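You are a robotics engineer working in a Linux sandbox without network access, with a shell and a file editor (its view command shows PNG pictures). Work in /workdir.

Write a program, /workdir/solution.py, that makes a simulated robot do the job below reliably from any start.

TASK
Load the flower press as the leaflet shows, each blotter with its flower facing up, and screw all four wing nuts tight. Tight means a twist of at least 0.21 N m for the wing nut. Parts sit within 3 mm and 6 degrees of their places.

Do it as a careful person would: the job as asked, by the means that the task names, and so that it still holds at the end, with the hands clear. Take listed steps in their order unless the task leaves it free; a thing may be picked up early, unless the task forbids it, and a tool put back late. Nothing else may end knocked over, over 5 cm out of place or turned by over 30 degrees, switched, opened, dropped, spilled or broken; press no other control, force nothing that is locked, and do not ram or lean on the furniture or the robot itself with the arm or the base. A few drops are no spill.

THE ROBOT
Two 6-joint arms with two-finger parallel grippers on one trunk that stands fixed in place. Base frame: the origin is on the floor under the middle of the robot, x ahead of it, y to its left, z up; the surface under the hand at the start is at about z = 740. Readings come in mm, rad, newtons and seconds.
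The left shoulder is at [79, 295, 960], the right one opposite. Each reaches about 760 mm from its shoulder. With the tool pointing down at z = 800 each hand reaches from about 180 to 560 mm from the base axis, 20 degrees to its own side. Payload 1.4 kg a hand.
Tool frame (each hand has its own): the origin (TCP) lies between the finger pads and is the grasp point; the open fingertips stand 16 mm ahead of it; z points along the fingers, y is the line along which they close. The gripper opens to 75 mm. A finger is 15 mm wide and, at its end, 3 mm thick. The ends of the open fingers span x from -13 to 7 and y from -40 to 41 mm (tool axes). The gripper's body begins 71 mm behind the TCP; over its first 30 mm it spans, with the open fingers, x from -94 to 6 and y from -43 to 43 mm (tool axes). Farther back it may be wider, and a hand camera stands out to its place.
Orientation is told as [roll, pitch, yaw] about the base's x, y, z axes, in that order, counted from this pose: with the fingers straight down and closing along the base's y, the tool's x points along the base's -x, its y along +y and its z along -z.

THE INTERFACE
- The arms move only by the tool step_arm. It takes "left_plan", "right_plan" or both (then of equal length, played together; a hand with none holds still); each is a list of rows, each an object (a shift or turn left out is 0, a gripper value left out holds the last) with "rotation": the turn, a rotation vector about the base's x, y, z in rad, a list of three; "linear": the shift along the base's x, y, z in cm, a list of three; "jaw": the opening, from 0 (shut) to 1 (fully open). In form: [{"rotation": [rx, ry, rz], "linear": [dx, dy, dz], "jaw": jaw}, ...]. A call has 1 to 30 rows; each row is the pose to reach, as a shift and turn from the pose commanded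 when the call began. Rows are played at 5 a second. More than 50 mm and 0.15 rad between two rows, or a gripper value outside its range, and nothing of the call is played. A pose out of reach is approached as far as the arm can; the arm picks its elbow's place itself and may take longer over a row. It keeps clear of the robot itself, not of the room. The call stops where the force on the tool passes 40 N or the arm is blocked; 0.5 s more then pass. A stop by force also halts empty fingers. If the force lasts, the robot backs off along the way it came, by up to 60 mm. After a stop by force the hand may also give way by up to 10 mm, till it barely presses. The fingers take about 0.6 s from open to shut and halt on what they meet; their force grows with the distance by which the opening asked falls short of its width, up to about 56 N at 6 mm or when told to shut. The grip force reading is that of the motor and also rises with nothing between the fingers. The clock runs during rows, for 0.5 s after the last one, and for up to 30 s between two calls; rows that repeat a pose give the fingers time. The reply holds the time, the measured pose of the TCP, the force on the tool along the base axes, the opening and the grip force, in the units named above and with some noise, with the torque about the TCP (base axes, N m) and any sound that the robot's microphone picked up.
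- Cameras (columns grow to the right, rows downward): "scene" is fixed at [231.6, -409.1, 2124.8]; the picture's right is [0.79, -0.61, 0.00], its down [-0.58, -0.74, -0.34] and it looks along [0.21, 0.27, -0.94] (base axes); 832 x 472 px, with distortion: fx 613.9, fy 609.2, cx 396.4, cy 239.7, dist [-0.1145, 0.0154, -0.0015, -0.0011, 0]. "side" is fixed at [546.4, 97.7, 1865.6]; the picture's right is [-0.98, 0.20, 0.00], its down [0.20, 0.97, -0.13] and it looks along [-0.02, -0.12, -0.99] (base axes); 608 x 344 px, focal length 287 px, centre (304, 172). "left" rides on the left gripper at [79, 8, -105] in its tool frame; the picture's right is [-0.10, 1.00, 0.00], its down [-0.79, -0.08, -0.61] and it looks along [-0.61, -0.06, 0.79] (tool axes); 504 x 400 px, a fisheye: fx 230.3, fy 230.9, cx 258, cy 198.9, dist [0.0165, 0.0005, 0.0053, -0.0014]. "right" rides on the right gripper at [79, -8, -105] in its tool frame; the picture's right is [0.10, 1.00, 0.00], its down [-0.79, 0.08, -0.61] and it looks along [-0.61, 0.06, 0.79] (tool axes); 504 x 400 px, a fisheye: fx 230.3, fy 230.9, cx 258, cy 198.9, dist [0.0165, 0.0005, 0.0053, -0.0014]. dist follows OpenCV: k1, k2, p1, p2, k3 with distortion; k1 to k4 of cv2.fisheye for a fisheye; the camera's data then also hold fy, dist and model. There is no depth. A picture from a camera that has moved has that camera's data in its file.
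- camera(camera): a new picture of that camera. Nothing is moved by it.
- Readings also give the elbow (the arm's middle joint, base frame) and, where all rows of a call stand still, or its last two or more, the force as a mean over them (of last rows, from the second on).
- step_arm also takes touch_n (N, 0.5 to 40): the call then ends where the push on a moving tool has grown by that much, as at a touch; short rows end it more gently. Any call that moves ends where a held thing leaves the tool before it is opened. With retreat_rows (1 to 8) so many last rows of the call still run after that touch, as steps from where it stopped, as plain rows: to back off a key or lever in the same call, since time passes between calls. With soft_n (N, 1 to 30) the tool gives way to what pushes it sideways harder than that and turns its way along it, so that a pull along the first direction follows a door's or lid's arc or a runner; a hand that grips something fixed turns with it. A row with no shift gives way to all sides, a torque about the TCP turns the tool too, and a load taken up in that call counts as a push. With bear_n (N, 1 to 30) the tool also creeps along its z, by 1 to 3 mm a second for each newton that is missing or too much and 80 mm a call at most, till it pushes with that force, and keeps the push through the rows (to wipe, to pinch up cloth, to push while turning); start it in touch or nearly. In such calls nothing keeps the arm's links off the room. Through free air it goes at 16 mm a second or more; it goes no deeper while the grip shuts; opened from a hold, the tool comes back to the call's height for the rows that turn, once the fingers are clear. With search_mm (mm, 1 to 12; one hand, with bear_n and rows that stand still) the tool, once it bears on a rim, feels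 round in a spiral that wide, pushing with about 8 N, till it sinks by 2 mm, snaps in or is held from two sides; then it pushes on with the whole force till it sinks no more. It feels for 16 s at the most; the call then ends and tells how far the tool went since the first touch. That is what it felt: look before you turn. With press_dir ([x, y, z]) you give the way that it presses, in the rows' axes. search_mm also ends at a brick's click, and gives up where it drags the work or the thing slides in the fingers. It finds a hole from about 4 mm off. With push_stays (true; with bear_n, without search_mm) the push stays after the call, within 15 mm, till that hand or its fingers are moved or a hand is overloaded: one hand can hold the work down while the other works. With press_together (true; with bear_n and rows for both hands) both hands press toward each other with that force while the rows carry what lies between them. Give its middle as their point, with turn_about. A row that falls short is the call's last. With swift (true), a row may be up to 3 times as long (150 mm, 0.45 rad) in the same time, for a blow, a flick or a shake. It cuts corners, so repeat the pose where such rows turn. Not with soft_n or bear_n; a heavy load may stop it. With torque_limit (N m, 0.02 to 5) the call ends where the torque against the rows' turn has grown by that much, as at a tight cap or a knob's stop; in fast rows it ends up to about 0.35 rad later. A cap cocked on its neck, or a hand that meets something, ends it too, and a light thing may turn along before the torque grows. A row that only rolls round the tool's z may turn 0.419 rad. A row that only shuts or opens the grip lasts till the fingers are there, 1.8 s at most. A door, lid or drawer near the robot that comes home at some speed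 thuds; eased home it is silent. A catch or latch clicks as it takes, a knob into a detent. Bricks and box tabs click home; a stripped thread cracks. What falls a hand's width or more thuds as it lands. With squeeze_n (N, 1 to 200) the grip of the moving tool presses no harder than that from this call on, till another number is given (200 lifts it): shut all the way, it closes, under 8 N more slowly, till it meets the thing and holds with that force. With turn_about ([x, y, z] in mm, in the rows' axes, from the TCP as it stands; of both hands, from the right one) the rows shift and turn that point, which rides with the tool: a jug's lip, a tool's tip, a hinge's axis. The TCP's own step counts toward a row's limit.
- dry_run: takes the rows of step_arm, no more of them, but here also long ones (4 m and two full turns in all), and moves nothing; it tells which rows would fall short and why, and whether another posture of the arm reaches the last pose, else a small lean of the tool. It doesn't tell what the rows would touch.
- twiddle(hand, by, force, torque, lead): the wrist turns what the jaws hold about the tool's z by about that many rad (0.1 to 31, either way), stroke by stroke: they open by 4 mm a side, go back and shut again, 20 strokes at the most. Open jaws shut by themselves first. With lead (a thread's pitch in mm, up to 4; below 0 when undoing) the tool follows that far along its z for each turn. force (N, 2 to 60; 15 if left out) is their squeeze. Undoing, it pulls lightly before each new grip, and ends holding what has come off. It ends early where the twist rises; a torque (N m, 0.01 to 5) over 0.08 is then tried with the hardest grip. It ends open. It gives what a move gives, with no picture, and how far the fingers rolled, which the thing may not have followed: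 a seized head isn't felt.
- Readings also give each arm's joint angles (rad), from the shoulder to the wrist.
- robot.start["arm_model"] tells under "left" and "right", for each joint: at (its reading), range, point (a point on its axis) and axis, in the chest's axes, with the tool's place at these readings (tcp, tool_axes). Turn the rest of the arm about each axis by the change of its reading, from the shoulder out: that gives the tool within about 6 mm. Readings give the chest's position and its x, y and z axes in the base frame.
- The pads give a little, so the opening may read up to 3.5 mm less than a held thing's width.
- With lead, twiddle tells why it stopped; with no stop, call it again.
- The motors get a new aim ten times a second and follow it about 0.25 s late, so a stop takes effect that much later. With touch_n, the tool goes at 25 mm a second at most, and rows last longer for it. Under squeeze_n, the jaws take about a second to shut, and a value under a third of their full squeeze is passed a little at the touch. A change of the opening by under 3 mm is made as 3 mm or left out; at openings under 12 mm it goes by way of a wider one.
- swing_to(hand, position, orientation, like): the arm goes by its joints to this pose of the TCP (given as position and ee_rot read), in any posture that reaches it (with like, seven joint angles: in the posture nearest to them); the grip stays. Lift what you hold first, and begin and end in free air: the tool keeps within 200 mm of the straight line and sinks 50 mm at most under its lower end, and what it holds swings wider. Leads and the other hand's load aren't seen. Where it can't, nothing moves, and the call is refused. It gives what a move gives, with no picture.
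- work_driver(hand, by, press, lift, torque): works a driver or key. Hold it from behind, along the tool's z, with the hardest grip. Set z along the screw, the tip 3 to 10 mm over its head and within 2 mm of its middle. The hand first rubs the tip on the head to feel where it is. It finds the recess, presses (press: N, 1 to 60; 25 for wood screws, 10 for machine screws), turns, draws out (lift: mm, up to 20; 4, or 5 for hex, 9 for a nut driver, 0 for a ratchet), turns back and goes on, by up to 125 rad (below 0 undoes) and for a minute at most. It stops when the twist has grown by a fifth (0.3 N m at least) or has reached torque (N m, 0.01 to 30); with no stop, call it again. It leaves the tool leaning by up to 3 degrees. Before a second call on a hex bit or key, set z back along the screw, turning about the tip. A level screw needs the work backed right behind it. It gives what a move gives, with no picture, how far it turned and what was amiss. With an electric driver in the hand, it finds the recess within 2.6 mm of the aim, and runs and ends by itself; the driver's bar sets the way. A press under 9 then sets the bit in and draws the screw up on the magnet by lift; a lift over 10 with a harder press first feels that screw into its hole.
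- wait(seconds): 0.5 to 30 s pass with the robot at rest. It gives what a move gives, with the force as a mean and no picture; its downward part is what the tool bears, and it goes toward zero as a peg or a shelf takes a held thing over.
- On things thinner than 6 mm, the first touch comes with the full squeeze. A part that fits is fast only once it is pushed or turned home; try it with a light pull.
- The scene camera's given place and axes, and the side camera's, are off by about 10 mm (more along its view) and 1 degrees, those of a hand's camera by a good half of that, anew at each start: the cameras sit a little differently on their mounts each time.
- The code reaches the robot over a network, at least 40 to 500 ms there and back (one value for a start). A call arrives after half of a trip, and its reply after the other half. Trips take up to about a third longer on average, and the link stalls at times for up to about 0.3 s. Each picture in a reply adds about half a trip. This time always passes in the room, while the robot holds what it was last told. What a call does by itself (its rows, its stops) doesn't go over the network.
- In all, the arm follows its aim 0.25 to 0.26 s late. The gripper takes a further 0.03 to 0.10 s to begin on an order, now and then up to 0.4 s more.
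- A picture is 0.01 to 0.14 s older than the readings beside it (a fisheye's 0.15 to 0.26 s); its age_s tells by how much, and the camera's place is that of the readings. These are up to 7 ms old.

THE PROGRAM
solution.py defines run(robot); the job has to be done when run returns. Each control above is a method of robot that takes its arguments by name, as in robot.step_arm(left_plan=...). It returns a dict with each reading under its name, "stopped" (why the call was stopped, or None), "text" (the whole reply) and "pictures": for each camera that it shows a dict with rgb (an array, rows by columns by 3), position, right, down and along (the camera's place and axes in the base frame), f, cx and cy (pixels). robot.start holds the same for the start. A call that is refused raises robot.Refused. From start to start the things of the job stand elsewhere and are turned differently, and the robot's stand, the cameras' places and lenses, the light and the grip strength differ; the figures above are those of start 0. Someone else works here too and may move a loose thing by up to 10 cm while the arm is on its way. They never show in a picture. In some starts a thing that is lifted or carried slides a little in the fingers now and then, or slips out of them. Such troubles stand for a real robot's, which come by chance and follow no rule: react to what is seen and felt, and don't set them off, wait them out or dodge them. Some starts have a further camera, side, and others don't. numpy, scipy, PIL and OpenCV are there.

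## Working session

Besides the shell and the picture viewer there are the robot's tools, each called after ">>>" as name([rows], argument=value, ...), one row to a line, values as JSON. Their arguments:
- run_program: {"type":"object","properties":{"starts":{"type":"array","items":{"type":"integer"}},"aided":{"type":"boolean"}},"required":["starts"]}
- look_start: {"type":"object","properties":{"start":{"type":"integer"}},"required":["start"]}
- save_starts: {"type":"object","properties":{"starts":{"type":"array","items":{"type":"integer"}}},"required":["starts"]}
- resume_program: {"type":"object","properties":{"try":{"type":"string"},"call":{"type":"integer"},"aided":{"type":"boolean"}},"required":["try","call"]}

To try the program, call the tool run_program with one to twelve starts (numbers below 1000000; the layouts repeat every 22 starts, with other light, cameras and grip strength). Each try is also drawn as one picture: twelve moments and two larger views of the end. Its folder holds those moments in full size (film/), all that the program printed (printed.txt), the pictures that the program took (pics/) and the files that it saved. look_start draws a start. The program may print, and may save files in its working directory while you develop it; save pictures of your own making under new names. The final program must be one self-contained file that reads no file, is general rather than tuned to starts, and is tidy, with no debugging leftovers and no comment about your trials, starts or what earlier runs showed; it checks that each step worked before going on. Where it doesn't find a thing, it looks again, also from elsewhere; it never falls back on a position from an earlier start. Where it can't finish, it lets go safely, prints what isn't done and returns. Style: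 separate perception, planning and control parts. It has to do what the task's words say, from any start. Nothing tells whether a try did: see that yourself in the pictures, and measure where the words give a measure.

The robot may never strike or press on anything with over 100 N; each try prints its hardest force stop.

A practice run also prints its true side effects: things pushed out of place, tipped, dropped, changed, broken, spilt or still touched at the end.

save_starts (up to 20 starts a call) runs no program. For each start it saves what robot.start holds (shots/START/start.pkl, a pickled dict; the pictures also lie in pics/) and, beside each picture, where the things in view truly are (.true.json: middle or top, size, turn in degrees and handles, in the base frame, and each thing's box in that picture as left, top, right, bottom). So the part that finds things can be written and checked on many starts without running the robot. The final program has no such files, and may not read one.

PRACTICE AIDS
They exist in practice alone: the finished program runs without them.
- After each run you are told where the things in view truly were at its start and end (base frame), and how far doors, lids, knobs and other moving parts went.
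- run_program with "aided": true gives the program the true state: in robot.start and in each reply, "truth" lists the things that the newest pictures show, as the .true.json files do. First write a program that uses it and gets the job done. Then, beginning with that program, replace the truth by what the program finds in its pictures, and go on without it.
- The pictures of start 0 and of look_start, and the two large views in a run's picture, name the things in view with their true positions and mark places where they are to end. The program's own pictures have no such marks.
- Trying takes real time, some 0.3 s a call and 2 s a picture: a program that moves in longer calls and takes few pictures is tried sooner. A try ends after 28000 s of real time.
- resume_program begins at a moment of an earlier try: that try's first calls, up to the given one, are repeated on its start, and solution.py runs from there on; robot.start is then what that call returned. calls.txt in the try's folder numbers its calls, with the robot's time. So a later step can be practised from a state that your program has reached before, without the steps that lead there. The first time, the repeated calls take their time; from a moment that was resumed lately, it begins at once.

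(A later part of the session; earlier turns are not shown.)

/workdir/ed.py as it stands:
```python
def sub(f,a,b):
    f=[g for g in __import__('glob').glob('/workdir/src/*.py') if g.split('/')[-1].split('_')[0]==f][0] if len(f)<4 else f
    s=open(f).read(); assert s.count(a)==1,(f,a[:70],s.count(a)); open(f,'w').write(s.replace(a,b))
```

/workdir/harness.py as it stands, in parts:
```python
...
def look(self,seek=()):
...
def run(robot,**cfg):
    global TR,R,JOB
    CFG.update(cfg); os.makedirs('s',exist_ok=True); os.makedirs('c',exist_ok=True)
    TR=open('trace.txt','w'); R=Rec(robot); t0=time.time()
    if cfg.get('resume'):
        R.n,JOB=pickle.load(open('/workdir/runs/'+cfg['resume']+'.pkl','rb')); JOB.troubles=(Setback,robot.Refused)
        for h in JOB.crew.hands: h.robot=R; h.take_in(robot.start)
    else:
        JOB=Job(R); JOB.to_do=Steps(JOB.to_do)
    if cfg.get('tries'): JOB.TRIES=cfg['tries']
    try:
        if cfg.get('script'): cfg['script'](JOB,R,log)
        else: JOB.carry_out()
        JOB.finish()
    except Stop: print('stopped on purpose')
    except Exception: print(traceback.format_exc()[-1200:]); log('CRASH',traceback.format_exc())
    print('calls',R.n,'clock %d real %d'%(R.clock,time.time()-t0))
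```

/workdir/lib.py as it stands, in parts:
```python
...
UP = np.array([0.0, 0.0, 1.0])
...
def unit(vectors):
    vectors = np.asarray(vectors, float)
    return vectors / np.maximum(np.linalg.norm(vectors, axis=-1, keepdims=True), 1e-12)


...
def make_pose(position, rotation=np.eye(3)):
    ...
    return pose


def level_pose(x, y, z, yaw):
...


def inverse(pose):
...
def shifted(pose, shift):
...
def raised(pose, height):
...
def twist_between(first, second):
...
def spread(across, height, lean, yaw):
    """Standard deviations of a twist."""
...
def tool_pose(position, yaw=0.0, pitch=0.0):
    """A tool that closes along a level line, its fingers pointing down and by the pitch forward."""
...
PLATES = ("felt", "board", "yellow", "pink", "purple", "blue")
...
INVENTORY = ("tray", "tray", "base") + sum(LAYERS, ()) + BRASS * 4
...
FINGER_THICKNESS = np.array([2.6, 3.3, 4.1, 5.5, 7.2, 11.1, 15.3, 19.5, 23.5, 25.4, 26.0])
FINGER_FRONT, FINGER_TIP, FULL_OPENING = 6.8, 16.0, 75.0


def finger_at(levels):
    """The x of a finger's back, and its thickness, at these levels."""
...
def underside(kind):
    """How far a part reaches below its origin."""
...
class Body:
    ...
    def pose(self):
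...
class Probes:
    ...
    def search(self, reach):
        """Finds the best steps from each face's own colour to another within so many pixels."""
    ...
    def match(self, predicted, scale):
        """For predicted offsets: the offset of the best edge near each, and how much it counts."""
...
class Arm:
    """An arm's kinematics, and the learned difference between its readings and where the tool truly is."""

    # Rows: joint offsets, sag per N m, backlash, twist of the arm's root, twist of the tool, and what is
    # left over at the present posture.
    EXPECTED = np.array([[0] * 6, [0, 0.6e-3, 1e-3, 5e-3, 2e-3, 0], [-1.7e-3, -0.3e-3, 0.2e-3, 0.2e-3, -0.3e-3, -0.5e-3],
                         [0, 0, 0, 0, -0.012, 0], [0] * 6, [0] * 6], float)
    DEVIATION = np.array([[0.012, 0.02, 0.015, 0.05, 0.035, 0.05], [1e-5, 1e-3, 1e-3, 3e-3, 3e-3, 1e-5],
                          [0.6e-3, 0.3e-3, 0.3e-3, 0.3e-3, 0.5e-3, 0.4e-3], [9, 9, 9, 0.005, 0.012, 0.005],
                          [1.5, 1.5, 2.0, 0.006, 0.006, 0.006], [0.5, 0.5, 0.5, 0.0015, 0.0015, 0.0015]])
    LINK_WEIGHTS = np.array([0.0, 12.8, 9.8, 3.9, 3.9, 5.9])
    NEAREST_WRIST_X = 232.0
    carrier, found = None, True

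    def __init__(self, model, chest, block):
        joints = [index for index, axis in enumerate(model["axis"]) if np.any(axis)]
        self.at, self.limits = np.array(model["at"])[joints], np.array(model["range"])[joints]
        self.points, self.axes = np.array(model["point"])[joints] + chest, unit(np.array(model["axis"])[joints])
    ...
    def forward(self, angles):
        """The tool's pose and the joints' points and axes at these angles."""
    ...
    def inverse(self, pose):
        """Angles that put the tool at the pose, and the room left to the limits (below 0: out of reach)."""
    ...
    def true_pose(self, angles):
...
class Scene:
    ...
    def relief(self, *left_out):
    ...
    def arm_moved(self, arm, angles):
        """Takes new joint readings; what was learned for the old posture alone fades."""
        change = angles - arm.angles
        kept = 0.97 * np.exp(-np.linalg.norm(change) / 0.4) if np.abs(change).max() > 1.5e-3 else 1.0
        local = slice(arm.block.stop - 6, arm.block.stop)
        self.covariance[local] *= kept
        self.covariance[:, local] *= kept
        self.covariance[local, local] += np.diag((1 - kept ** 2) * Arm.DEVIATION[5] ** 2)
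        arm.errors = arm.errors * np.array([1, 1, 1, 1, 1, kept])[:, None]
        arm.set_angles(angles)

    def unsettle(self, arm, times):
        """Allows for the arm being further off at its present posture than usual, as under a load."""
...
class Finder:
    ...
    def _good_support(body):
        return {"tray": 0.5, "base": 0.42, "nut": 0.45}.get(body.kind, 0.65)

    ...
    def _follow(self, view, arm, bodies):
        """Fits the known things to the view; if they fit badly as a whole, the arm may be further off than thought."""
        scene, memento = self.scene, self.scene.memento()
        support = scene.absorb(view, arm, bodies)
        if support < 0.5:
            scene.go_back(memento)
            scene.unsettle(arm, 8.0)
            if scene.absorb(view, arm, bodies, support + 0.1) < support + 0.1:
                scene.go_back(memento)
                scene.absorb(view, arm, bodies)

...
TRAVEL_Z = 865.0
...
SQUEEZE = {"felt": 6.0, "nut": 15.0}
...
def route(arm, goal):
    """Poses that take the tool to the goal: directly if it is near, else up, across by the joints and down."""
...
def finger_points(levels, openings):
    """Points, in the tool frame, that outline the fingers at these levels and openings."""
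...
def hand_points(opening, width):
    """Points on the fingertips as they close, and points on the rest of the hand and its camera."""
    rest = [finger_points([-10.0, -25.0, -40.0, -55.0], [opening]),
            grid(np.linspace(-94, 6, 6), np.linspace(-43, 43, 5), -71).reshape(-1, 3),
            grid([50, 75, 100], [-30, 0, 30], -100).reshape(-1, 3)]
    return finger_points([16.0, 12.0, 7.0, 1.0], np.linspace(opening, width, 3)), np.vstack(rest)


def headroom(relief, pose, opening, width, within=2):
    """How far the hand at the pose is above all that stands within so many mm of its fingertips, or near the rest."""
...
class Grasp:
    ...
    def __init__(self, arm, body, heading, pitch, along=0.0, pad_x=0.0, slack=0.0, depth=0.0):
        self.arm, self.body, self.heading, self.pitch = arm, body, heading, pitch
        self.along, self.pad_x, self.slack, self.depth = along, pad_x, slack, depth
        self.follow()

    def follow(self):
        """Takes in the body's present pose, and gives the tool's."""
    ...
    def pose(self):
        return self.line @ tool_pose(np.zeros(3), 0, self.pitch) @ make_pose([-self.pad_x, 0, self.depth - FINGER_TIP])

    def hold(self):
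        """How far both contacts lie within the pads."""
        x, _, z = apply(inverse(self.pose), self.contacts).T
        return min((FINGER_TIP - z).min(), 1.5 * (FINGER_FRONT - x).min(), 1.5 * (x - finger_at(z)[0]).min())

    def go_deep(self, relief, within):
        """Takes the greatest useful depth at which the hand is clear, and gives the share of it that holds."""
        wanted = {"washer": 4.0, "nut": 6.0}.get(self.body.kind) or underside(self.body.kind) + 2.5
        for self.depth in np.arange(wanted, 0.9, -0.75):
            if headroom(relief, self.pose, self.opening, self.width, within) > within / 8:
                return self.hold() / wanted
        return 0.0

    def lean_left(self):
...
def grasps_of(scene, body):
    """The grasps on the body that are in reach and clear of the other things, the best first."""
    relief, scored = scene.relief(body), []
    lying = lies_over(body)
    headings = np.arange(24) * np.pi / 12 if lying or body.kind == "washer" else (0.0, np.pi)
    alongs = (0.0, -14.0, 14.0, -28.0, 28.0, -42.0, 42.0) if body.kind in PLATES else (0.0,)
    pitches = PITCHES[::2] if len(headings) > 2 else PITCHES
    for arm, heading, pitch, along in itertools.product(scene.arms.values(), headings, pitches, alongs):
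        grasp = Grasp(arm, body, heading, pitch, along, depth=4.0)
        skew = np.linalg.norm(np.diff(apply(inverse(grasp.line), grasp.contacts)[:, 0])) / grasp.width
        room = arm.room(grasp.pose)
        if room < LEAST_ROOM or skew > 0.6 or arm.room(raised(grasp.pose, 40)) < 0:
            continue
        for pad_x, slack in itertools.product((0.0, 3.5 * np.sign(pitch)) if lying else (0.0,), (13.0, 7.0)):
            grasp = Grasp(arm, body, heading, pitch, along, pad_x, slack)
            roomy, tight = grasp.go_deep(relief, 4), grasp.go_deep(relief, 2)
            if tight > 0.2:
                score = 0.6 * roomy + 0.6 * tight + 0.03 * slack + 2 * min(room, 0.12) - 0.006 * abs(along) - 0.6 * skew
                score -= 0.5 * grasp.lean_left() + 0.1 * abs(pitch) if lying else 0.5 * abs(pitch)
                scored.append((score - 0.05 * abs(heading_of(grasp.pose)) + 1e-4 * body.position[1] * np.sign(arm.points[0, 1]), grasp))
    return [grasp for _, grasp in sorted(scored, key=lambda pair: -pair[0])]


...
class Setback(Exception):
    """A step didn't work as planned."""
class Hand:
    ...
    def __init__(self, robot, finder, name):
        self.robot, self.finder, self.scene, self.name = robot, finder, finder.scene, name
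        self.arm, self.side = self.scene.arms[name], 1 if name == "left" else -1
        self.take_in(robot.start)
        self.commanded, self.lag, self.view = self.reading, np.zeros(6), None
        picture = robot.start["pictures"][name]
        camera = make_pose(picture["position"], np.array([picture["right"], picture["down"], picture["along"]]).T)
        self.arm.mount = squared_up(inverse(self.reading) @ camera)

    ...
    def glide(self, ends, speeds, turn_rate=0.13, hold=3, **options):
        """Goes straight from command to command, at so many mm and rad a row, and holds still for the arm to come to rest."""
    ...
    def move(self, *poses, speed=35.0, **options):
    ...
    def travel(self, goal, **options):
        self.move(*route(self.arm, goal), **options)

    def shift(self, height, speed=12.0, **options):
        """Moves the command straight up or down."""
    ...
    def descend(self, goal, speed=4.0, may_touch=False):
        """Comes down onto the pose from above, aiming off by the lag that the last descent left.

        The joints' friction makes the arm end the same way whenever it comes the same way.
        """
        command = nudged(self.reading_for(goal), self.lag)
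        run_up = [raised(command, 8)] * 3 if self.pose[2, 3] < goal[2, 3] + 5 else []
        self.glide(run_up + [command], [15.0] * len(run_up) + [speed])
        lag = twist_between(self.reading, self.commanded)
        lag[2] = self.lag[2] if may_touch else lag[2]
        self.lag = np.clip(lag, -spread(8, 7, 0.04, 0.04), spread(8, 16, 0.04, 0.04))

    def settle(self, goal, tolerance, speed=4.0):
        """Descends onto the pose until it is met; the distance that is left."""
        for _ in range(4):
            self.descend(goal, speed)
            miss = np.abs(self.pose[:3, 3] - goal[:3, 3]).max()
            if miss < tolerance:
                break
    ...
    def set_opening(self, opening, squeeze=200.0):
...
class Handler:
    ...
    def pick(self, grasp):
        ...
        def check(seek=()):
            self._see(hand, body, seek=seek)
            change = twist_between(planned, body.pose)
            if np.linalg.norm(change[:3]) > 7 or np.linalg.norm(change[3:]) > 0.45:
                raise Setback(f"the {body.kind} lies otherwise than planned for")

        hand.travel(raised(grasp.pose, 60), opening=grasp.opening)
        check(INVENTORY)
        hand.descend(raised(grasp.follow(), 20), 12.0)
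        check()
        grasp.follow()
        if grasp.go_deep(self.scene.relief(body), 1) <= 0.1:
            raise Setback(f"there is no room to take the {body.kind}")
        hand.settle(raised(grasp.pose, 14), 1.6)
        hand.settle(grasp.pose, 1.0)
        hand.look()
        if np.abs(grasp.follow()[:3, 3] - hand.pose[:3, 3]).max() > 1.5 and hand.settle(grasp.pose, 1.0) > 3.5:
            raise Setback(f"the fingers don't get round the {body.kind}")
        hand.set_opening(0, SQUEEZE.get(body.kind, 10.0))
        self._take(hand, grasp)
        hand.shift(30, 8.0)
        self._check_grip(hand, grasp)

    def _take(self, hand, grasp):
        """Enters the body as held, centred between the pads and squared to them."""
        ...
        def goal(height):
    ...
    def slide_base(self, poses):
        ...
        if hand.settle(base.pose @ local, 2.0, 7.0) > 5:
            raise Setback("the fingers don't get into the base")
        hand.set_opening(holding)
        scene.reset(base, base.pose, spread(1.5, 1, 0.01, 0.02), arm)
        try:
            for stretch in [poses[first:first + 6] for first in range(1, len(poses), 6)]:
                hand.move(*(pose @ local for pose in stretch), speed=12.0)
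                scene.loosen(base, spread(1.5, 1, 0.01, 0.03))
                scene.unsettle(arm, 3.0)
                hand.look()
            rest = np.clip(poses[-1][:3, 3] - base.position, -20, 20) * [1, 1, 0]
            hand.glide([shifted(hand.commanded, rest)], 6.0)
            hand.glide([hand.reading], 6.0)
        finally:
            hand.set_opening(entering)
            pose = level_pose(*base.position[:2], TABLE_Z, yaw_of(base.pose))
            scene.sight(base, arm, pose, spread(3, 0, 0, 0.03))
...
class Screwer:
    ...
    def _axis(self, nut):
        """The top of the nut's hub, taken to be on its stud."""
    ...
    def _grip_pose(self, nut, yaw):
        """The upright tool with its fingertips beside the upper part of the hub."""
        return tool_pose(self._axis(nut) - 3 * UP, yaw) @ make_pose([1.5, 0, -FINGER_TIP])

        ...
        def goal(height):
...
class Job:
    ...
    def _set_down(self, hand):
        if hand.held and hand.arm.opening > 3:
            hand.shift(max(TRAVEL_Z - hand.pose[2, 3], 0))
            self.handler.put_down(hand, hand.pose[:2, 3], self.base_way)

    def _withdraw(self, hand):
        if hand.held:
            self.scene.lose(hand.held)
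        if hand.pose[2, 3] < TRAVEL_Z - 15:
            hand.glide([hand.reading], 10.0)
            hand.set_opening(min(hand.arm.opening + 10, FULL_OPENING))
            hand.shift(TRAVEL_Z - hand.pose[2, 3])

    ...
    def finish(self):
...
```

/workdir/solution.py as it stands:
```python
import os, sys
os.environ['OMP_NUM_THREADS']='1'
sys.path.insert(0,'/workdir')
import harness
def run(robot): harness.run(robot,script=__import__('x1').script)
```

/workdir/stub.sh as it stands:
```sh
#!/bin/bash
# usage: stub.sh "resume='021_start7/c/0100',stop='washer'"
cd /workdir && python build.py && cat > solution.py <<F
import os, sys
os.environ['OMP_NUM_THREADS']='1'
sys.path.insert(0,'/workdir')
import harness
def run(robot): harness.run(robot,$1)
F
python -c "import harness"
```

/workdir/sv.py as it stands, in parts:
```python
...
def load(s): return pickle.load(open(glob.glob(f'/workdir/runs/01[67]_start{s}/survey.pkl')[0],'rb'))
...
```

```bash
cd /workdir && cat > g7.py <<'E'
from off import *
from scipy.optimize import least_squares
sc,out=pickle.load(open('fp.pkl','rb'))
for hand in ('left',):
  arm=sc.arms[hand]; O=[o for o in out if o[1]==hand and o[5] and o[6][0]<1.5]; dev=Arm.DEVIATION
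  qm=np.mean([o[2] for o in O],0); base_defl=Arm.deflection; P0=arm.points.copy()
  def go(name,sl=0,wide=1,sc_=0,per=None,drop=()):
    def res(x,raw=False):
        d=dev[:5]*wide
        arm.errors=Arm.EXPECTED.copy(); arm.errors[:5]+=x[:30].reshape(5,6)*d; G=level_pose(x[30],x[31],0,x[32]*.01); R=[]
        y=x[33:].reshape(4,6)
        arm.deflection=lambda q: base_defl(arm,q)+(0 if per is None else .01*np.eye(6)[per[0]]*(y[2,0]*np.sin(per[1]*q[per[0]])+y[3,0]*np.cos(per[1]*q[per[0]])))
        for n,h,q,s,P,ok,sd,Cv in O:
            if n in drop: continue
            arm.slack=s; T=arm.true_pose(q); _,pts,_=arm.forward(q)
            T=shifted(T,sl*(y[0,:4]@unit(np.diff(pts[:5],axis=0))))
            P=shifted(P,sc_*y[1,:3]*(P[:3,3]-[450,100,740]))
            e=twist_between(np.eye(4),inverse(T)@G@P)
            R.append(e if raw else np.linalg.solve(np.linalg.cholesky(Cv+np.diag(dev[5]**2)),e))
        return np.array(R) if raw else np.r_[np.ravel(R),x[:30],x[30:33]*.01,x[33:]]
    r=least_squares(res,np.zeros(57)); e=res(r.x,True)
    print(name,'cost %.0f'%r.cost,'rms',e.std(0)*[1,1,1,1e3,1e3,1e3],'max',np.abs(e[:,:3]).max().round(1),'off',(arm.errors[0]*1e3).round(),'ex',r.x[33:37]*sl,r.x[39:42]*sc_,r.x[[45,51]]*10)
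  go('none'); go('wide',wide=5); go('links',sl=8); go('scale',sc_=.02); go('drop180',drop=(180,)); go('drop 49 51',drop=(49,51))
  for j in (1,2,3):
    for k in (1,2,4,6): go('per %d %d'%(j,k),per=(j,k))
E
OMP_NUM_THREADS=1 python g7.py
```

```text
none cost 356 rms [2.62 1.76 1.05 2.93 5.64 2.05] max 5.7 off [ -0.  55. -53. 127. -22. -25.] ex [0. 0. 0. 0.] [0. 0. 0.] [0. 0.]
wide cost 284 rms [2.38 1.8  1.33 3.29 7.08 1.89] max 5.8 off [ -0.  48. -28. 138. -19. -25.] ex [0. 0. 0. 0.] [0. 0. 0.] [0. 0.]
links cost 306 rms [2.36 1.49 0.79 1.78 6.27 2.15] max 5.1 off [ -2.  64. -47. 113. -22. -24.] ex [-5.9  -4.13 -1.18 -2.01] [0. 0. 0.] [0. 0.]
scale cost 320 rms [2.5  1.42 0.73 2.03 6.12 2.09] max 5.2 off [ -0.  53. -39. 119. -24. -24.] ex [-0. -0.  0. -0.] [0.02 0.01 0.01] [0. 0.]
drop180 cost 313 rms [2.29 1.94 1.23 3.29 4.35 1.98] max 6.2 off [ -0.  65. -65. 124. -24. -22.] ex [0. 0. 0. 0.] [0. 0. 0.] [0. 0.]
drop 49 51 cost 254 rms [2.32 0.94 1.1  2.07 5.95 2.13] max 4.7 off [ -0.  64. -58. 120. -31. -29.] ex [0. 0. 0. 0.] [0. 0. 0.] [0. 0.]
per 1 1 cost 334 rms [2.56 1.69 1.17 2.74 4.71 1.91] max 5.5 off [ -0.  85. -54. 126. -26. -25.] ex [ 0. -0.  0. -0.] [ 0.  0. -0.] [-16.36 -27.97]
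per 1 2 cost 316 rms [2.44 1.73 1.32 2.89 5.21 1.87] max 5.6 off [ -0.  58. -59. 123. -28. -25.] ex [-0.  0. -0.  0.] [0. 0. 0.] [-20.18   3.07]
per 1 4 cost 315 rms [2.44 1.72 1.35 2.92 5.09 1.86] max 5.6 off [  0.  52. -60. 124. -27. -24.] ex [ 0. -0. -0. -0.] [0. 0. 0.] [0.46 6.72]
per 1 6 cost 322 rms [2.48 1.73 1.31 3.   5.05 1.89] max 5.6 off [ -0.  58. -59. 124. -26. -25.] ex [ 0. -0.  0. -0.] [0. 0. 0.] [3.73 1.51]
per 2 1 cost 274 rms [1.99 1.9  1.3  3.16 4.95 2.06] max 6.1 off [ -0.  57. -30. 115. -27. -25.] ex [ 0. -0. -0.  0.] [-0. -0. -0.] [-27.62   0.5 ]
per 2 2 cost 273 rms [1.99 1.91 1.37 3.2  4.88 2.04] max 6.2 off [ -0.  52. -52. 118. -28. -26.] ex [ 0. -0. -0. -0.] [0. 0. 0.] [-1.54  9.23]
per 2 4 cost 276 rms [2.11 1.86 1.24 3.19 4.64 2.04] max 5.5 off [ -0.  50. -59. 120. -24. -27.] ex [ 0. -0.  0. -0.] [0. 0. 0.] [ 4.87 -4.12]
per 2 6 cost 260 rms [2.19 1.53 1.35 2.48 4.27 2.14] max 5.3 off [ -0.  39. -49. 120. -18. -27.] ex [ 0.  0. -0.  0.] [0. 0. 0.] [-2.73 -5.11]
per 3 1 cost 354 rms [2.64 1.75 0.94 2.91 5.43 2.05] max 5.7 off [ -0.  54. -53. 117. -21. -25.] ex [ 0.  0. -0.  0.] [0. 0. 0.] [9.69 8.19]
per 3 2 cost 350 rms [2.6  1.74 0.83 2.86 4.98 2.08] max 5.7 off [ -0.  61. -47. 114. -21. -26.] ex [-0. -0. -0. -0.] [ 0. -0.  0.] [ 7.24 -5.46]
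per 3 4 cost 304 rms [2.28 1.75 0.76 2.86 4.4  2.12] max 5.8 off [ -0.  64. -37. 105. -24. -28.] ex [-0. -0. -0.  0.] [ 0. -0. -0.] [-10.5   -3.44]
per 3 6 cost 275 rms [2.11 1.77 0.97 2.88 5.02 2.06] max 5.9 off [ -0.  49. -43. 116. -29. -28.] ex [ 0. -0. -0. -0.] [0. 0. 0.] [0.36 7.92]
```

```bash
cd /workdir && cat > e1.py <<'E'
from ed import sub
# arm model
sub('p3','[0.5, 0.5, 0.5, 0.0015, 0.0015, 0.0015]])','[1.8, 1.8, 1.2, 0.004, 0.004, 0.003]])')
sub('p3','kept = 0.97 * np.exp(-np.linalg.norm(change) / 0.4) if','kept = 0.996 * np.exp(-change @ change / 0.5) if')
sub('p3b','scene.unsettle(arm, 8.0)','scene.unsettle(arm, 2.8)')
sub('p6','scene.unsettle(arm, 3.0)','scene.unsettle(arm, 1.0)')
sub('p3b','{"tray": 0.5, "base": 0.42, "nut": 0.45}','{"tray": 0.5, "base": 0.42, "nut": 0.45, "felt": 0.55}')
# reach
sub('p1','FINGER_FRONT, FINGER_TIP, FULL_OPENING = 6.8, 16.0, 75.0\n','FINGER_FRONT, FINGER_TIP, FULL_OPENING = 6.8, 16.0, 75.0\n# The fingertips touch a little beyond the end of the outline that the camera sees.\nFINGER_REACH = 18.3\n')
sub('p4','finger_points([16.0, 12.0, 7.0, 1.0]','finger_points([FINGER_REACH, 13.0, 8.0, 1.0]')
sub('p4','self.depth - FINGER_TIP]','self.depth - FINGER_REACH]')
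sub('p4','min((FINGER_TIP - z).min()','min((FINGER_REACH - z).min()')
sub('p4','''        self.along, self.pad_x, self.slack, self.depth = along, pad_x, slack, depth
''','''        self.along, self.pad_x, self.slack, self.depth = along, pad_x, slack, depth
        self.grounded = False
''')
sub('p4','''        """Takes the greatest useful depth at which the hand is clear, and gives the share of it that holds."""
        wanted = {"washer": 4.0, "nut": 6.0}.get(self.body.kind) or underside(self.body.kind) + 2.5
        for self.depth in np.arange(wanted, 0.9, -0.75):
            if headroom(relief, self.pose, self.opening, self.width, within) > within / 8:
                return self.hold() / wanted
        return 0.0
''','''        """Takes the greatest useful depth that the things below allow, and gives the share of it that holds."""
        self.depth = wanted = {"washer": 5.0, "nut": 7.5}.get(self.body.kind) or underside(self.body.kind) + 3.5
        for _ in range(4):
            room = headroom(relief, self.pose, self.opening, self.width, within)
            if room > -0.1:
                self.grounded = self.depth < wanted
                return max(self.hold() / min(wanted, 6.0), 0.0)
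            self.depth += room / np.cos(self.pitch)
        return 0.0
''')
sub('p4','''            roomy, tight = grasp.go_deep(relief, 4), grasp.go_deep(relief, 2)
            if tight > 0.2:
''','''            roomy, tight = min(grasp.go_deep(relief, 4), 1.0), min(grasp.go_deep(relief, 2), 1.0)
            if tight > 0.12:
''')
sub('p6','''tool_pose(self._axis(nut) - 3 * UP, yaw) @ make_pose([1.5, 0, -FINGER_TIP])''','''tool_pose(self._axis(nut) - 5 * UP, yaw) @ make_pose([1.5, 0, -FINGER_REACH])''')
# lag
sub('p5','''self.commanded, self.lag, self.view = self.reading, np.zeros(6), None''','''self.commanded, self.lag, self.descents, self.view = self.reading, np.zeros(6), 0, None''')
sub('p5','''        self.move(*route(self.arm, goal), **options)
''','''        self.descents = 0
        self.move(*route(self.arm, goal), **options)
''')
sub('p5','aiming off by the lag that the last descent left','aiming off by the lag that the last descents left')
sub('p5','''        run_up = [raised(command, 8)] * 3 if self.pose[2, 3] < goal[2, 3] + 5 else []
        self.glide(run_up + [command], [15.0] * len(run_up) + [speed])
        lag = twist_between(self.reading, self.commanded)
        lag[2] = self.lag[2] if may_touch else lag[2]
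        self.lag = np.clip(lag, -spread(8, 7, 0.04, 0.04), spread(8, 16, 0.04, 0.04))

    def settle(self, goal, tolerance, speed=4.0):
        """Descends onto the pose until it is met; the distance that is left."""
        for _ in range(4):
            self.descend(goal, speed)
            miss = np.abs(self.pose[:3, 3] - goal[:3, 3]).max()
''','''        run_up = [raised(command, 12)] * 3 if self.pose[2, 3] < goal[2, 3] + 6 else []
        self.glide(run_up + [command], [15.0] * len(run_up) + [speed])
        change = twist_between(self.reading, self.commanded) - self.lag
        change[2] *= not may_touch
        self.descents += 1
        self.lag = np.clip(self.lag + max(1 / self.descents, 0.6) * change, -spread(8, 7, 0.04, 0.04), spread(8, 16, 0.04, 0.04))

    def settle(self, goal, tolerance, speed=4.0, touch=False):
        """Descends onto the pose, or presses lightly on what is there, until it is met; the distance that is left."""
        for _ in range(4):
            self.descend(raised(goal, -3.0 * touch), speed, touch)
            miss = np.abs((self.pose[:3, 3] - goal[:3, 3]) * [1, 1, 0.4 if touch else 1]).max()
''')
sub('p6','''            if np.linalg.norm(change[:3]) > 7 or np.linalg.norm(change[3:]) > 0.45:
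                raise Setback(f"the {body.kind} lies otherwise than planned for")

        hand.travel(raised(grasp.pose, 60), opening=grasp.opening)
        check(INVENTORY)
        hand.descend(raised(grasp.follow(), 20), 12.0)
        check()
        grasp.follow()
        if grasp.go_deep(self.scene.relief(body), 1) <= 0.1:
            raise Setback(f"there is no room to take the {body.kind}")
        hand.settle(raised(grasp.pose, 14), 1.6)
        hand.settle(grasp.pose, 1.0)
        hand.look()
        if np.abs(grasp.follow()[:3, 3] - hand.pose[:3, 3]).max() > 1.5 and hand.settle(grasp.pose, 1.0) > 3.5:
            raise Setback(f"the fingers don't get round the {body.kind}")
        hand.set_opening(0, SQUEEZE.get(body.kind, 10.0))
        self._take(hand, grasp)
        hand.shift(30, 8.0)
''','''            if np.linalg.norm(change[:3]) > 20 or np.linalg.norm(change[3:]) > 0.45 or hand.arm.room(grasp.follow()) < 0:
                raise Setback(f"the {body.kind} lies otherwise than planned for")
            if grasp.go_deep(self.scene.relief(body), 1) < 0.08:
                raise Setback(f"there is no room to take the {body.kind}")

        tolerance = min(grasp.slack / 5, 1.8 if body.kind in PLATES else 1.3)
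        hand.travel(raised(grasp.pose, 60), opening=grasp.opening)
        check(INVENTORY)
        hand.descend(raised(grasp.pose, 30), 10.0)
        check()
        hand.settle(raised(grasp.pose, 14), 2 * tolerance)
        hand.settle(grasp.pose, tolerance, touch=grasp.grounded)
        hand.look()
        if np.abs(grasp.follow()[:3, 3] - hand.pose[:3, 3]).max() > 1.4 * tolerance:
            if hand.settle(grasp.pose, tolerance, touch=grasp.grounded) > 3.5:
                raise Setback(f"the fingers don't get round the {body.kind}")
        hand.set_opening(0, SQUEEZE.get(body.kind, 10.0))
        self._take(hand, grasp)
        hand.glide([raised(hand.commanded, height) for height in (0, 0, 12, 32)], [1.0, 1.0, 3.0, 10.0])
''')
sub('p7','''        if hand.held and hand.arm.opening > 3:
            hand.shift(max(TRAVEL_Z - hand.pose[2, 3], 0))
''','''        if hand.held:
            hand.shift(max(TRAVEL_Z - hand.pose[2, 3], 0))
        if hand.held and hand.arm.opening > 3:
''')
sub('harness.py','''        JOB.finish()''','''        del JOB.to_do[1:]; JOB.finish()''')
E
python e1.py && ./stub.sh "tries=3" && cat f1.py | head -30
```

```text
import sys
ss=[int(a) for a in sys.argv[1].split(',')]; sys.argv=['x','1,2']
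from d5 import *
for s in ss:
    sc,H,fd,order=go(s)
    if not sc.base.found: continue
    t=time.time(); poses=base_route(sc); print('  route',len(poses),poses[0][:2,3],poses[-1][:2,3],'yaw %.2f %.2f'%(yaw_of(poses[0]),yaw_of(poses[-1])),[b.kind for b in in_the_way(sc,poses)],end=' ')
    p=plan_base_grip(sc,poses); print(p and (p[0] is sc.arms['left'],'%.2f'%(np.pi-lean_of(p[1]))),'%.1fs'%(time.time()-t))
    sc.base.put(poses[-1],None)
    print('  turn',[(turning_arm(sc,st)[0] is sc.arms['left'],np.round(turning_arm(sc,st)[1],1).tolist()) for st in STUDS])
    out=[]
    for b in sc.loose(*PLATES,*BRASS):
        seat=[se for k,se in leaflet_steps() if k==b.kind]; seat=min(seat,key=lambda se:np.linalg.norm((sc.base.pose@se)[:3,3]-b.position))
        t=time.time(); p=plan_loading(sc,b,seat); 
        if p: g=p[0]; out.append('%s:%s p%.2f a%d d%.1f s%d %.1fs'%(b.kind[:3],'L' if g.arm is sc.arms['left'] else 'R',g.pitch,g.along,g.depth,g.slack,time.time()-t))
        else:
            gs=grasps_of(sc,b); g=gs[0] if gs else None
            out.append('%s:NONE(%d%s) %.1fs'%(b.kind[:3],len(gs),' %s p%.2f d%.1f lean%.2f>%.2f'%('L' if g.arm is sc.arms['left'] else 'R',g.pitch,g.depth,lean_of(b.pose),g.lean_left()) if g else '',time.time()-t))
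    print('  ','; '.join(out))
```

>>> run_program(starts=[7,8,20,1], aided=true)

```text
start 7: the program ran to its end; ended at 1494 s after 774 calls; force stops 0; side effects: none; picture: runs/024_start7/film.png
truly, at the start (base frame, mm): press base middle [529.0, -58.0, 774.0], turned -94.0 degrees; felt pad middle [538.0, 393.0, 756.0], turned -90.0 degrees; pink flower blotter middle [520.0, -375.0, 755.0], turned -91.0 degrees; felt pad middle [538.0, 327.0, 756.0], turned -90.0 degrees; yellow flower blotter middle [521.0, -309.0, 755.0], turned -91.0 degrees; press board middle [538.0, 129.0, 759.0], turned -90.0 degrees; felt pad middle [538.0, 261.0, 756.0], turned -90.0 degrees; blue flower blotter middle [517.0, -507.0, 755.0], turned -91.0 degrees; felt pad middle [538.0, 195.0, 756.0], turned -90.0 degrees; purple flower blotter middle [518.0, -441.0, 755.0], turned -91.0 degrees; press board middle [523.0, -243.0, 759.0], turned -91.0 degrees; brass washer middle [518.0, 74.0, 754.0], turned -90.0 degrees; brass washer middle [558.0, 74.0, 754.0], turned -90.0 degrees; brass washer middle [504.0, -187.0, 754.0], turned -91.0 degrees; brass washer middle [544.0, -188.0, 754.0], turned -91.0 degrees; wing nut middle [478.0, 74.0, 753.0], turned -90.0 degrees
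truly, at the end (base frame, mm): press base middle [331.0, 3.0, 774.0], turned -93.0 degrees; felt pad middle [330.0, -41.0, 775.0], turned -94.0 degrees; pink flower blotter middle [335.0, 45.0, 770.0], turned -93.0 degrees; felt pad middle [334.0, 46.0, 775.0], turned -93.0 degrees; yellow flower blotter middle [334.0, 45.0, 780.0], turned -93.0 degrees; press board middle [335.0, 46.0, 788.0], turned -93.0 degrees; felt pad middle [329.0, -41.0, 765.0], turned -94.0 degrees; blue flower blotter middle [329.0, -41.0, 770.0], turned -93.0 degrees; felt pad middle [335.0, 46.0, 765.0], turned -93.0 degrees; purple flower blotter middle [329.0, -42.0, 780.0], turned -93.0 degrees; press board middle [330.0, -42.0, 788.0], turned -93.0 degrees; brass washer middle [392.0, 44.0, 795.0], turned -94.0 degrees; brass washer middle [277.0, 50.0, 795.0], turned 162.0 degrees; brass washer middle [387.0, -45.0, 794.0], turned -95.0 degrees; brass washer middle [271.0, -39.0, 795.0], turned -101.0 degrees; wing nut middle [392.0, 43.0, 803.0], turned -94.0 degrees
While trying to put the near right nut on: the nut isn't where it should be.
While trying to put the near right nut on: there is no way to take the nut.
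While trying to put the near right nut on: there is no way to take the nut.
Not done: put the near right nut on.
calls 774 clock 1494 real 2795

start 8: the program ran to its end; ended at 671 s after 367 calls; force stops 0; side effects: none; picture: runs/024_start8/film.png
truly, at the start (base frame, mm): press base middle [528.0, 2.0, 774.0], turned -90.0 degrees; felt pad middle [538.0, 443.0, 756.0], turned -90.0 degrees; pink flower blotter middle [547.0, -332.0, 755.0], turned -98.0 degrees; felt pad middle [538.0, 377.0, 756.0], turned -90.0 degrees; yellow flower blotter middle [556.0, -267.0, 755.0], turned -98.0 degrees; press board middle [538.0, 179.0, 759.0], turned -90.0 degrees; felt pad middle [538.0, 311.0, 756.0], turned -90.0 degrees; blue flower blotter middle [529.0, -463.0, 755.0], turned -98.0 degrees; felt pad middle [538.0, 245.0, 756.0], turned -90.0 degrees; purple flower blotter middle [538.0, -397.0, 755.0], turned -98.0 degrees; press board middle [564.0, -201.0, 759.0], turned -98.0 degrees; brass washer middle [518.0, 124.0, 754.0], turned -90.0 degrees; brass washer middle [558.0, 124.0, 754.0], turned -90.0 degrees; brass washer middle [552.0, -144.0, 754.0], turned -98.0 degrees; brass washer middle [592.0, -149.0, 754.0], turned -98.0 degrees; wing nut middle [478.0, 124.0, 753.0], turned -90.0 degrees
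truly, at the end (base frame, mm): press base middle [344.0, 5.0, 774.0], turned -90.0 degrees; felt pad middle [345.0, -39.0, 775.0], turned -90.0 degrees; pink flower blotter middle [345.0, 48.0, 770.0], turned -90.0 degrees; felt pad middle [345.0, 49.0, 775.0], turned -90.0 degrees; yellow flower blotter middle [344.0, 49.0, 780.0], turned -90.0 degrees; press board middle [538.0, 179.0, 759.0], turned -90.0 degrees; felt pad middle [345.0, -40.0, 765.0], turned -90.0 degrees; blue flower blotter middle [345.0, -38.0, 770.0], turned -91.0 degrees; felt pad middle [344.0, 49.0, 765.0], turned -90.0 degrees; purple flower blotter middle [345.0, -38.0, 780.0], turned -90.0 degrees; press board middle [564.0, -201.0, 759.0], turned -98.0 degrees; brass washer middle [518.0, 124.0, 754.0], turned -90.0 degrees; brass washer middle [558.0, 124.0, 754.0], turned -90.0 degrees; brass washer middle [552.0, -144.0, 754.0], turned -98.0 degrees; brass washer middle [592.0, -149.0, 754.0], turned -98.0 degrees; wing nut middle [478.0, 124.0, 753.0], turned -90.0 degrees
While trying to put the right felt on: the left hand stopped: stopped in row 11 (left hand): the held thing left the tool; the commanded pose is now the measured one.
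While trying to put the left board on: the fingers don't get round the board.
While trying to put the left board on: the fingers don't get round the board.
While trying to put the left board on: the fingers don't get round the board.
Not done: put the left board on.
calls 367 clock 671 real 765

start 20: the program ran to its end; ended at 842 s after 435 calls; force stops 0; side effects: none; picture: runs/024_start20/film.png
truly, at the start (base frame, mm): press base middle [497.0, 139.0, 774.0], turned -88.0 degrees; felt pad middle [488.0, 593.0, 756.0], turned -90.0 degrees; pink flower blotter middle [477.0, -178.0, 755.0], turned -90.0 degrees; felt pad middle [488.0, 527.0, 756.0], turned -90.0 degrees; yellow flower blotter middle [477.0, -112.0, 755.0], turned -90.0 degrees; press board middle [488.0, 329.0, 759.0], turned -90.0 degrees; felt pad middle [488.0, 461.0, 756.0], turned -90.0 degrees; blue flower blotter middle [476.0, -310.0, 755.0], turned -90.0 degrees; felt pad middle [488.0, 395.0, 756.0], turned -90.0 degrees; purple flower blotter middle [476.0, -244.0, 755.0], turned -90.0 degrees; press board middle [478.0, -46.0, 759.0], turned -90.0 degrees; brass washer middle [468.0, 274.0, 754.0], turned -90.0 degrees; brass washer middle [508.0, 274.0, 754.0], turned -90.0 degrees; brass washer middle [458.0, 9.0, 754.0], turned -90.0 degrees; brass washer middle [498.0, 9.0, 754.0], turned -90.0 degrees; wing nut middle [428.0, 274.0, 753.0], turned -90.0 degrees
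truly, at the end (base frame, mm): press base middle [333.0, 134.0, 774.0], turned -89.0 degrees; felt pad middle [333.0, 91.0, 775.0], turned -89.0 degrees; pink flower blotter middle [333.0, 178.0, 770.0], turned -89.0 degrees; felt pad middle [333.0, 178.0, 775.0], turned -89.0 degrees; yellow flower blotter middle [333.0, 178.0, 780.0], turned -89.0 degrees; press board middle [333.0, 177.0, 787.0], turned -89.0 degrees; felt pad middle [334.0, 90.0, 765.0], turned -89.0 degrees; blue flower blotter middle [335.0, 90.0, 770.0], turned -89.0 degrees; felt pad middle [332.0, 177.0, 765.0], turned -89.0 degrees; purple flower blotter middle [335.0, 91.0, 780.0], turned -89.0 degrees; press board middle [334.0, 90.0, 788.0], turned -89.0 degrees; brass washer middle [390.0, 178.0, 794.0], turned -89.0 degrees; brass washer middle [275.0, 177.0, 794.0], turned -89.0 degrees; brass washer middle [263.0, 268.0, 741.0], turned -91.0 degrees; brass washer middle [392.0, 91.0, 794.0], turned -91.0 degrees; wing nut middle [428.0, 275.0, 753.0], turned -90.0 degrees
While trying to put the near left washer on: the washer isn't where it should be.
While trying to put the near left washer on: there is no way to take the washer.
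While trying to put the near right washer on: there is no way to take the washer.
While trying to put the near right washer on: there is no way to take the washer.
While trying to put the near right washer on: there is no way to take the washer.
Not done: put the near right washer on.
calls 435 clock 842 real 1008

start 1: the program ran to its end; ended at 767 s after 439 calls; force stops 0; side effects: none; picture: runs/024_start1/film.png
truly, at the start (base frame, mm): press base middle [545.0, -73.0, 774.0], turned -90.0 degrees; felt pad middle [488.0, 393.0, 756.0], turned -90.0 degrees; pink flower blotter middle [493.0, -382.0, 755.0], turned -90.0 degrees; felt pad middle [488.0, 327.0, 756.0], turned -90.0 degrees; yellow flower blotter middle [492.0, -316.0, 755.0], turned -90.0 degrees; press board middle [488.0, 129.0, 759.0], turned -90.0 degrees; felt pad middle [488.0, 261.0, 756.0], turned -90.0 degrees; blue flower blotter middle [494.0, -514.0, 755.0], turned -90.0 degrees; felt pad middle [488.0, 195.0, 756.0], turned -90.0 degrees; purple flower blotter middle [493.0, -448.0, 755.0], turned -90.0 degrees; press board middle [492.0, -250.0, 759.0], turned -90.0 degrees; brass washer middle [468.0, 74.0, 754.0], turned -90.0 degrees; brass washer middle [508.0, 74.0, 754.0], turned -90.0 degrees; brass washer middle [472.0, -195.0, 754.0], turned -90.0 degrees; brass washer middle [512.0, -195.0, 754.0], turned -90.0 degrees; wing nut middle [428.0, 74.0, 753.0], turned -90.0 degrees
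truly, at the end (base frame, mm): press base middle [335.0, -46.0, 774.0], turned -91.0 degrees; felt pad middle [336.0, -90.0, 775.0], turned -91.0 degrees; pink flower blotter middle [335.0, -3.0, 770.0], turned -91.0 degrees; felt pad middle [337.0, -3.0, 775.0], turned -91.0 degrees; yellow flower blotter middle [336.0, -2.0, 780.0], turned -90.0 degrees; press board middle [335.0, -2.0, 788.0], turned -90.0 degrees; felt pad middle [335.0, -91.0, 765.0], turned -91.0 degrees; blue flower blotter middle [334.0, -90.0, 770.0], turned -91.0 degrees; felt pad middle [337.0, -2.0, 765.0], turned -91.0 degrees; purple flower blotter middle [335.0, -89.0, 780.0], turned -91.0 degrees; press board middle [336.0, -89.0, 788.0], turned -91.0 degrees; brass washer middle [394.0, -3.0, 794.0], turned -90.0 degrees; brass washer middle [276.0, 87.0, 741.0], turned -90.0 degrees; brass washer middle [278.0, 85.0, 742.0], turned -90.0 degrees; brass washer middle [512.0, -195.0, 754.0], turned -90.0 degrees; wing nut middle [428.0, 75.0, 753.0], turned -90.0 degrees
While trying to put the near left washer on: the washer isn't where it should be.
While trying to put the near left washer on: there is no way to take the washer.
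While trying to put the near left washer on: the washer isn't where it should be.
Not done: put the near left washer on.
calls 439 clock 767 real 927
```

```bash
cd /workdir && for s in 7 8 20 1; do echo == $s; grep -E "STEP|SETBACK|CRASH" runs/024_start$s/trace.txt | cut -c1-170 | awk '/STEP/{printf "%s %s;", $1, $NF; next}{print "\n" $0}'; echo; done
```

```text
== 7
#37 t=75;#93 t=178;#120 t=227;#144 t=272;#171 t=324;#195 t=370;#219 t=412;#245 t=459;#272 t=507;#298 t=554;#323 t=601;#347 t=645;#375 t=691;#406 t=746;#435 t=797;#460 t=841;#531 t=996;#558 t=1044;#630 t=1200;#653 t=1238;#730 t=1404;
#758 SETBACK the nut isn't where it should be _load>thread>_let_slide

#770 SETBACK there is no way to take the nut _load>_set_aside

#772 SETBACK there is no way to take the nut _load>_set_aside

== 8
#37 t=69;#81 t=152;#118 t=213;#144 t=258;#168 t=304;#204 t=362;
#213 SETBACK the left hand stopped: stopped in row 11 (left hand): the held thing left the tool; the commanded pose is now the measured one _load>pick
#252 t=448;#278 t=493;#301 t=529;
#319 SETBACK the fingers don't get round the board _load>pick

#339 SETBACK the fingers don't get round the board _load>pick

#359 SETBACK the fingers don't get round the board _load>pick

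== 20
#35 t=65;#75 t=142;#100 t=190;#127 t=245;#154 t=298;#183 t=358;#209 t=409;#235 t=461;#258 t=503;#284 t=553;#308 t=598;#331 t=642;
#355 SETBACK the washer isn't where it should be _load>thread>gaps

#372 SETBACK there is no way to take the washer _load>_set_aside
#400 t=777;#427 t=825;
#429 SETBACK there is no way to take the washer _load>_set_aside

#431 SETBACK there is no way to take the washer _load>_set_aside

#433 SETBACK there is no way to take the washer _load>_set_aside

== 1
#55 t=89;#96 t=162;#121 t=207;#147 t=252;#170 t=295;#196 t=341;#220 t=383;#246 t=428;#271 t=470;#301 t=522;#331 t=574;#361 t=626;
#380 SETBACK the washer isn't where it should be _load>thread>gaps

#396 SETBACK there is no way to take the washer _load>_set_aside

#427 SETBACK the washer isn't where it should be _load>thread>gaps
```

```bash
cd /workdir && cat > tr.py <<'E'
# tr.py run a b [filter]: compact trace
import sys,glob,re
f=glob.glob('/workdir/runs/'+sys.argv[1]+'*')[0]+'/trace.txt'; a,b=int(sys.argv[2]),int(sys.argv[3]); flt=sys.argv[4] if len(sys.argv)>4 else None
for l in open(f):
    m=re.match(r'#(\d+) ',l)
    if not m or not a<=int(m[1])<=b or (flt and not re.search(flt,l)): continue
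    l=re.sub(r'\S*>(\w+>\w+)',r'\1',l); l=re.sub(r' +',' ',l); l=re.sub(r' [\d.]+s$','',l.rstrip()); l=re.sub(r'; the commanded pose.*','',l); l=l.replace('-0.0','0').replace('.0,',',').replace('.0]',']')
    print(l[1:210])
E
python tr.py 024_start7 0 774 'STEP|PICK' | tail -22
```

```text
272 PICK board [543,130,759] lean0 L pitch0.18 along0 depth9.5 slack13 width46.0 padx0.0 head0.00
298 STEP put the right board on t=554
298 PICK board [529,-243,759] lean0 R pitch0.06 along0 depth9.5 slack13 width46.0 padx0.0 head02
323 STEP put the far left washer on t=601
323 PICK washer [523,75,754] lean0 L pitch0.18 along0 depth5.0 slack13 width17.6 padx0.0 head0.00
347 STEP put the near left washer on t=645
347 PICK washer [563,75,754] lean0 L pitch0.30 along0 depth5.0 slack13 width17.6 padx0.0 head0.00
375 STEP put the far right washer on t=691
375 PICK washer [510,-187,754] lean0 R pitch0.06 along0 depth5.0 slack13 width17.6 padx0.0 head0.00
406 STEP put the near right washer on t=746
406 PICK washer [550,-188,754] lean0 R pitch0.18 along0 depth5.0 slack13 width17.6 padx0.0 head0.00
435 STEP put the far left nut on t=797
435 PICK nut [482,75,753] lean0 L pitch0.00 along0 depth7.5 slack13 width31.0 padx0.0 head0.01
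460 STEP run the far left nut down t=841
531 STEP put the near left nut on t=996
531 PICK nut [470,-187,753] lean0 R pitch0.00 along0 depth7.5 slack13 width31.0 padx0.0 head03
558 STEP run the near left nut down t=1044
630 STEP put the far right nut on t=1200
630 PICK nut [602,76,753] lean0 L pitch0.48 along0 depth5.5 slack13 width31.0 padx0.0 head0.01
653 STEP run the far right nut down t=1238
730 STEP put the near right nut on t=1404
730 PICK nut [590,-189,753] lean0 R pitch0.36 along0 depth5.9 slack13 width31.0 padx0.0 head02
```

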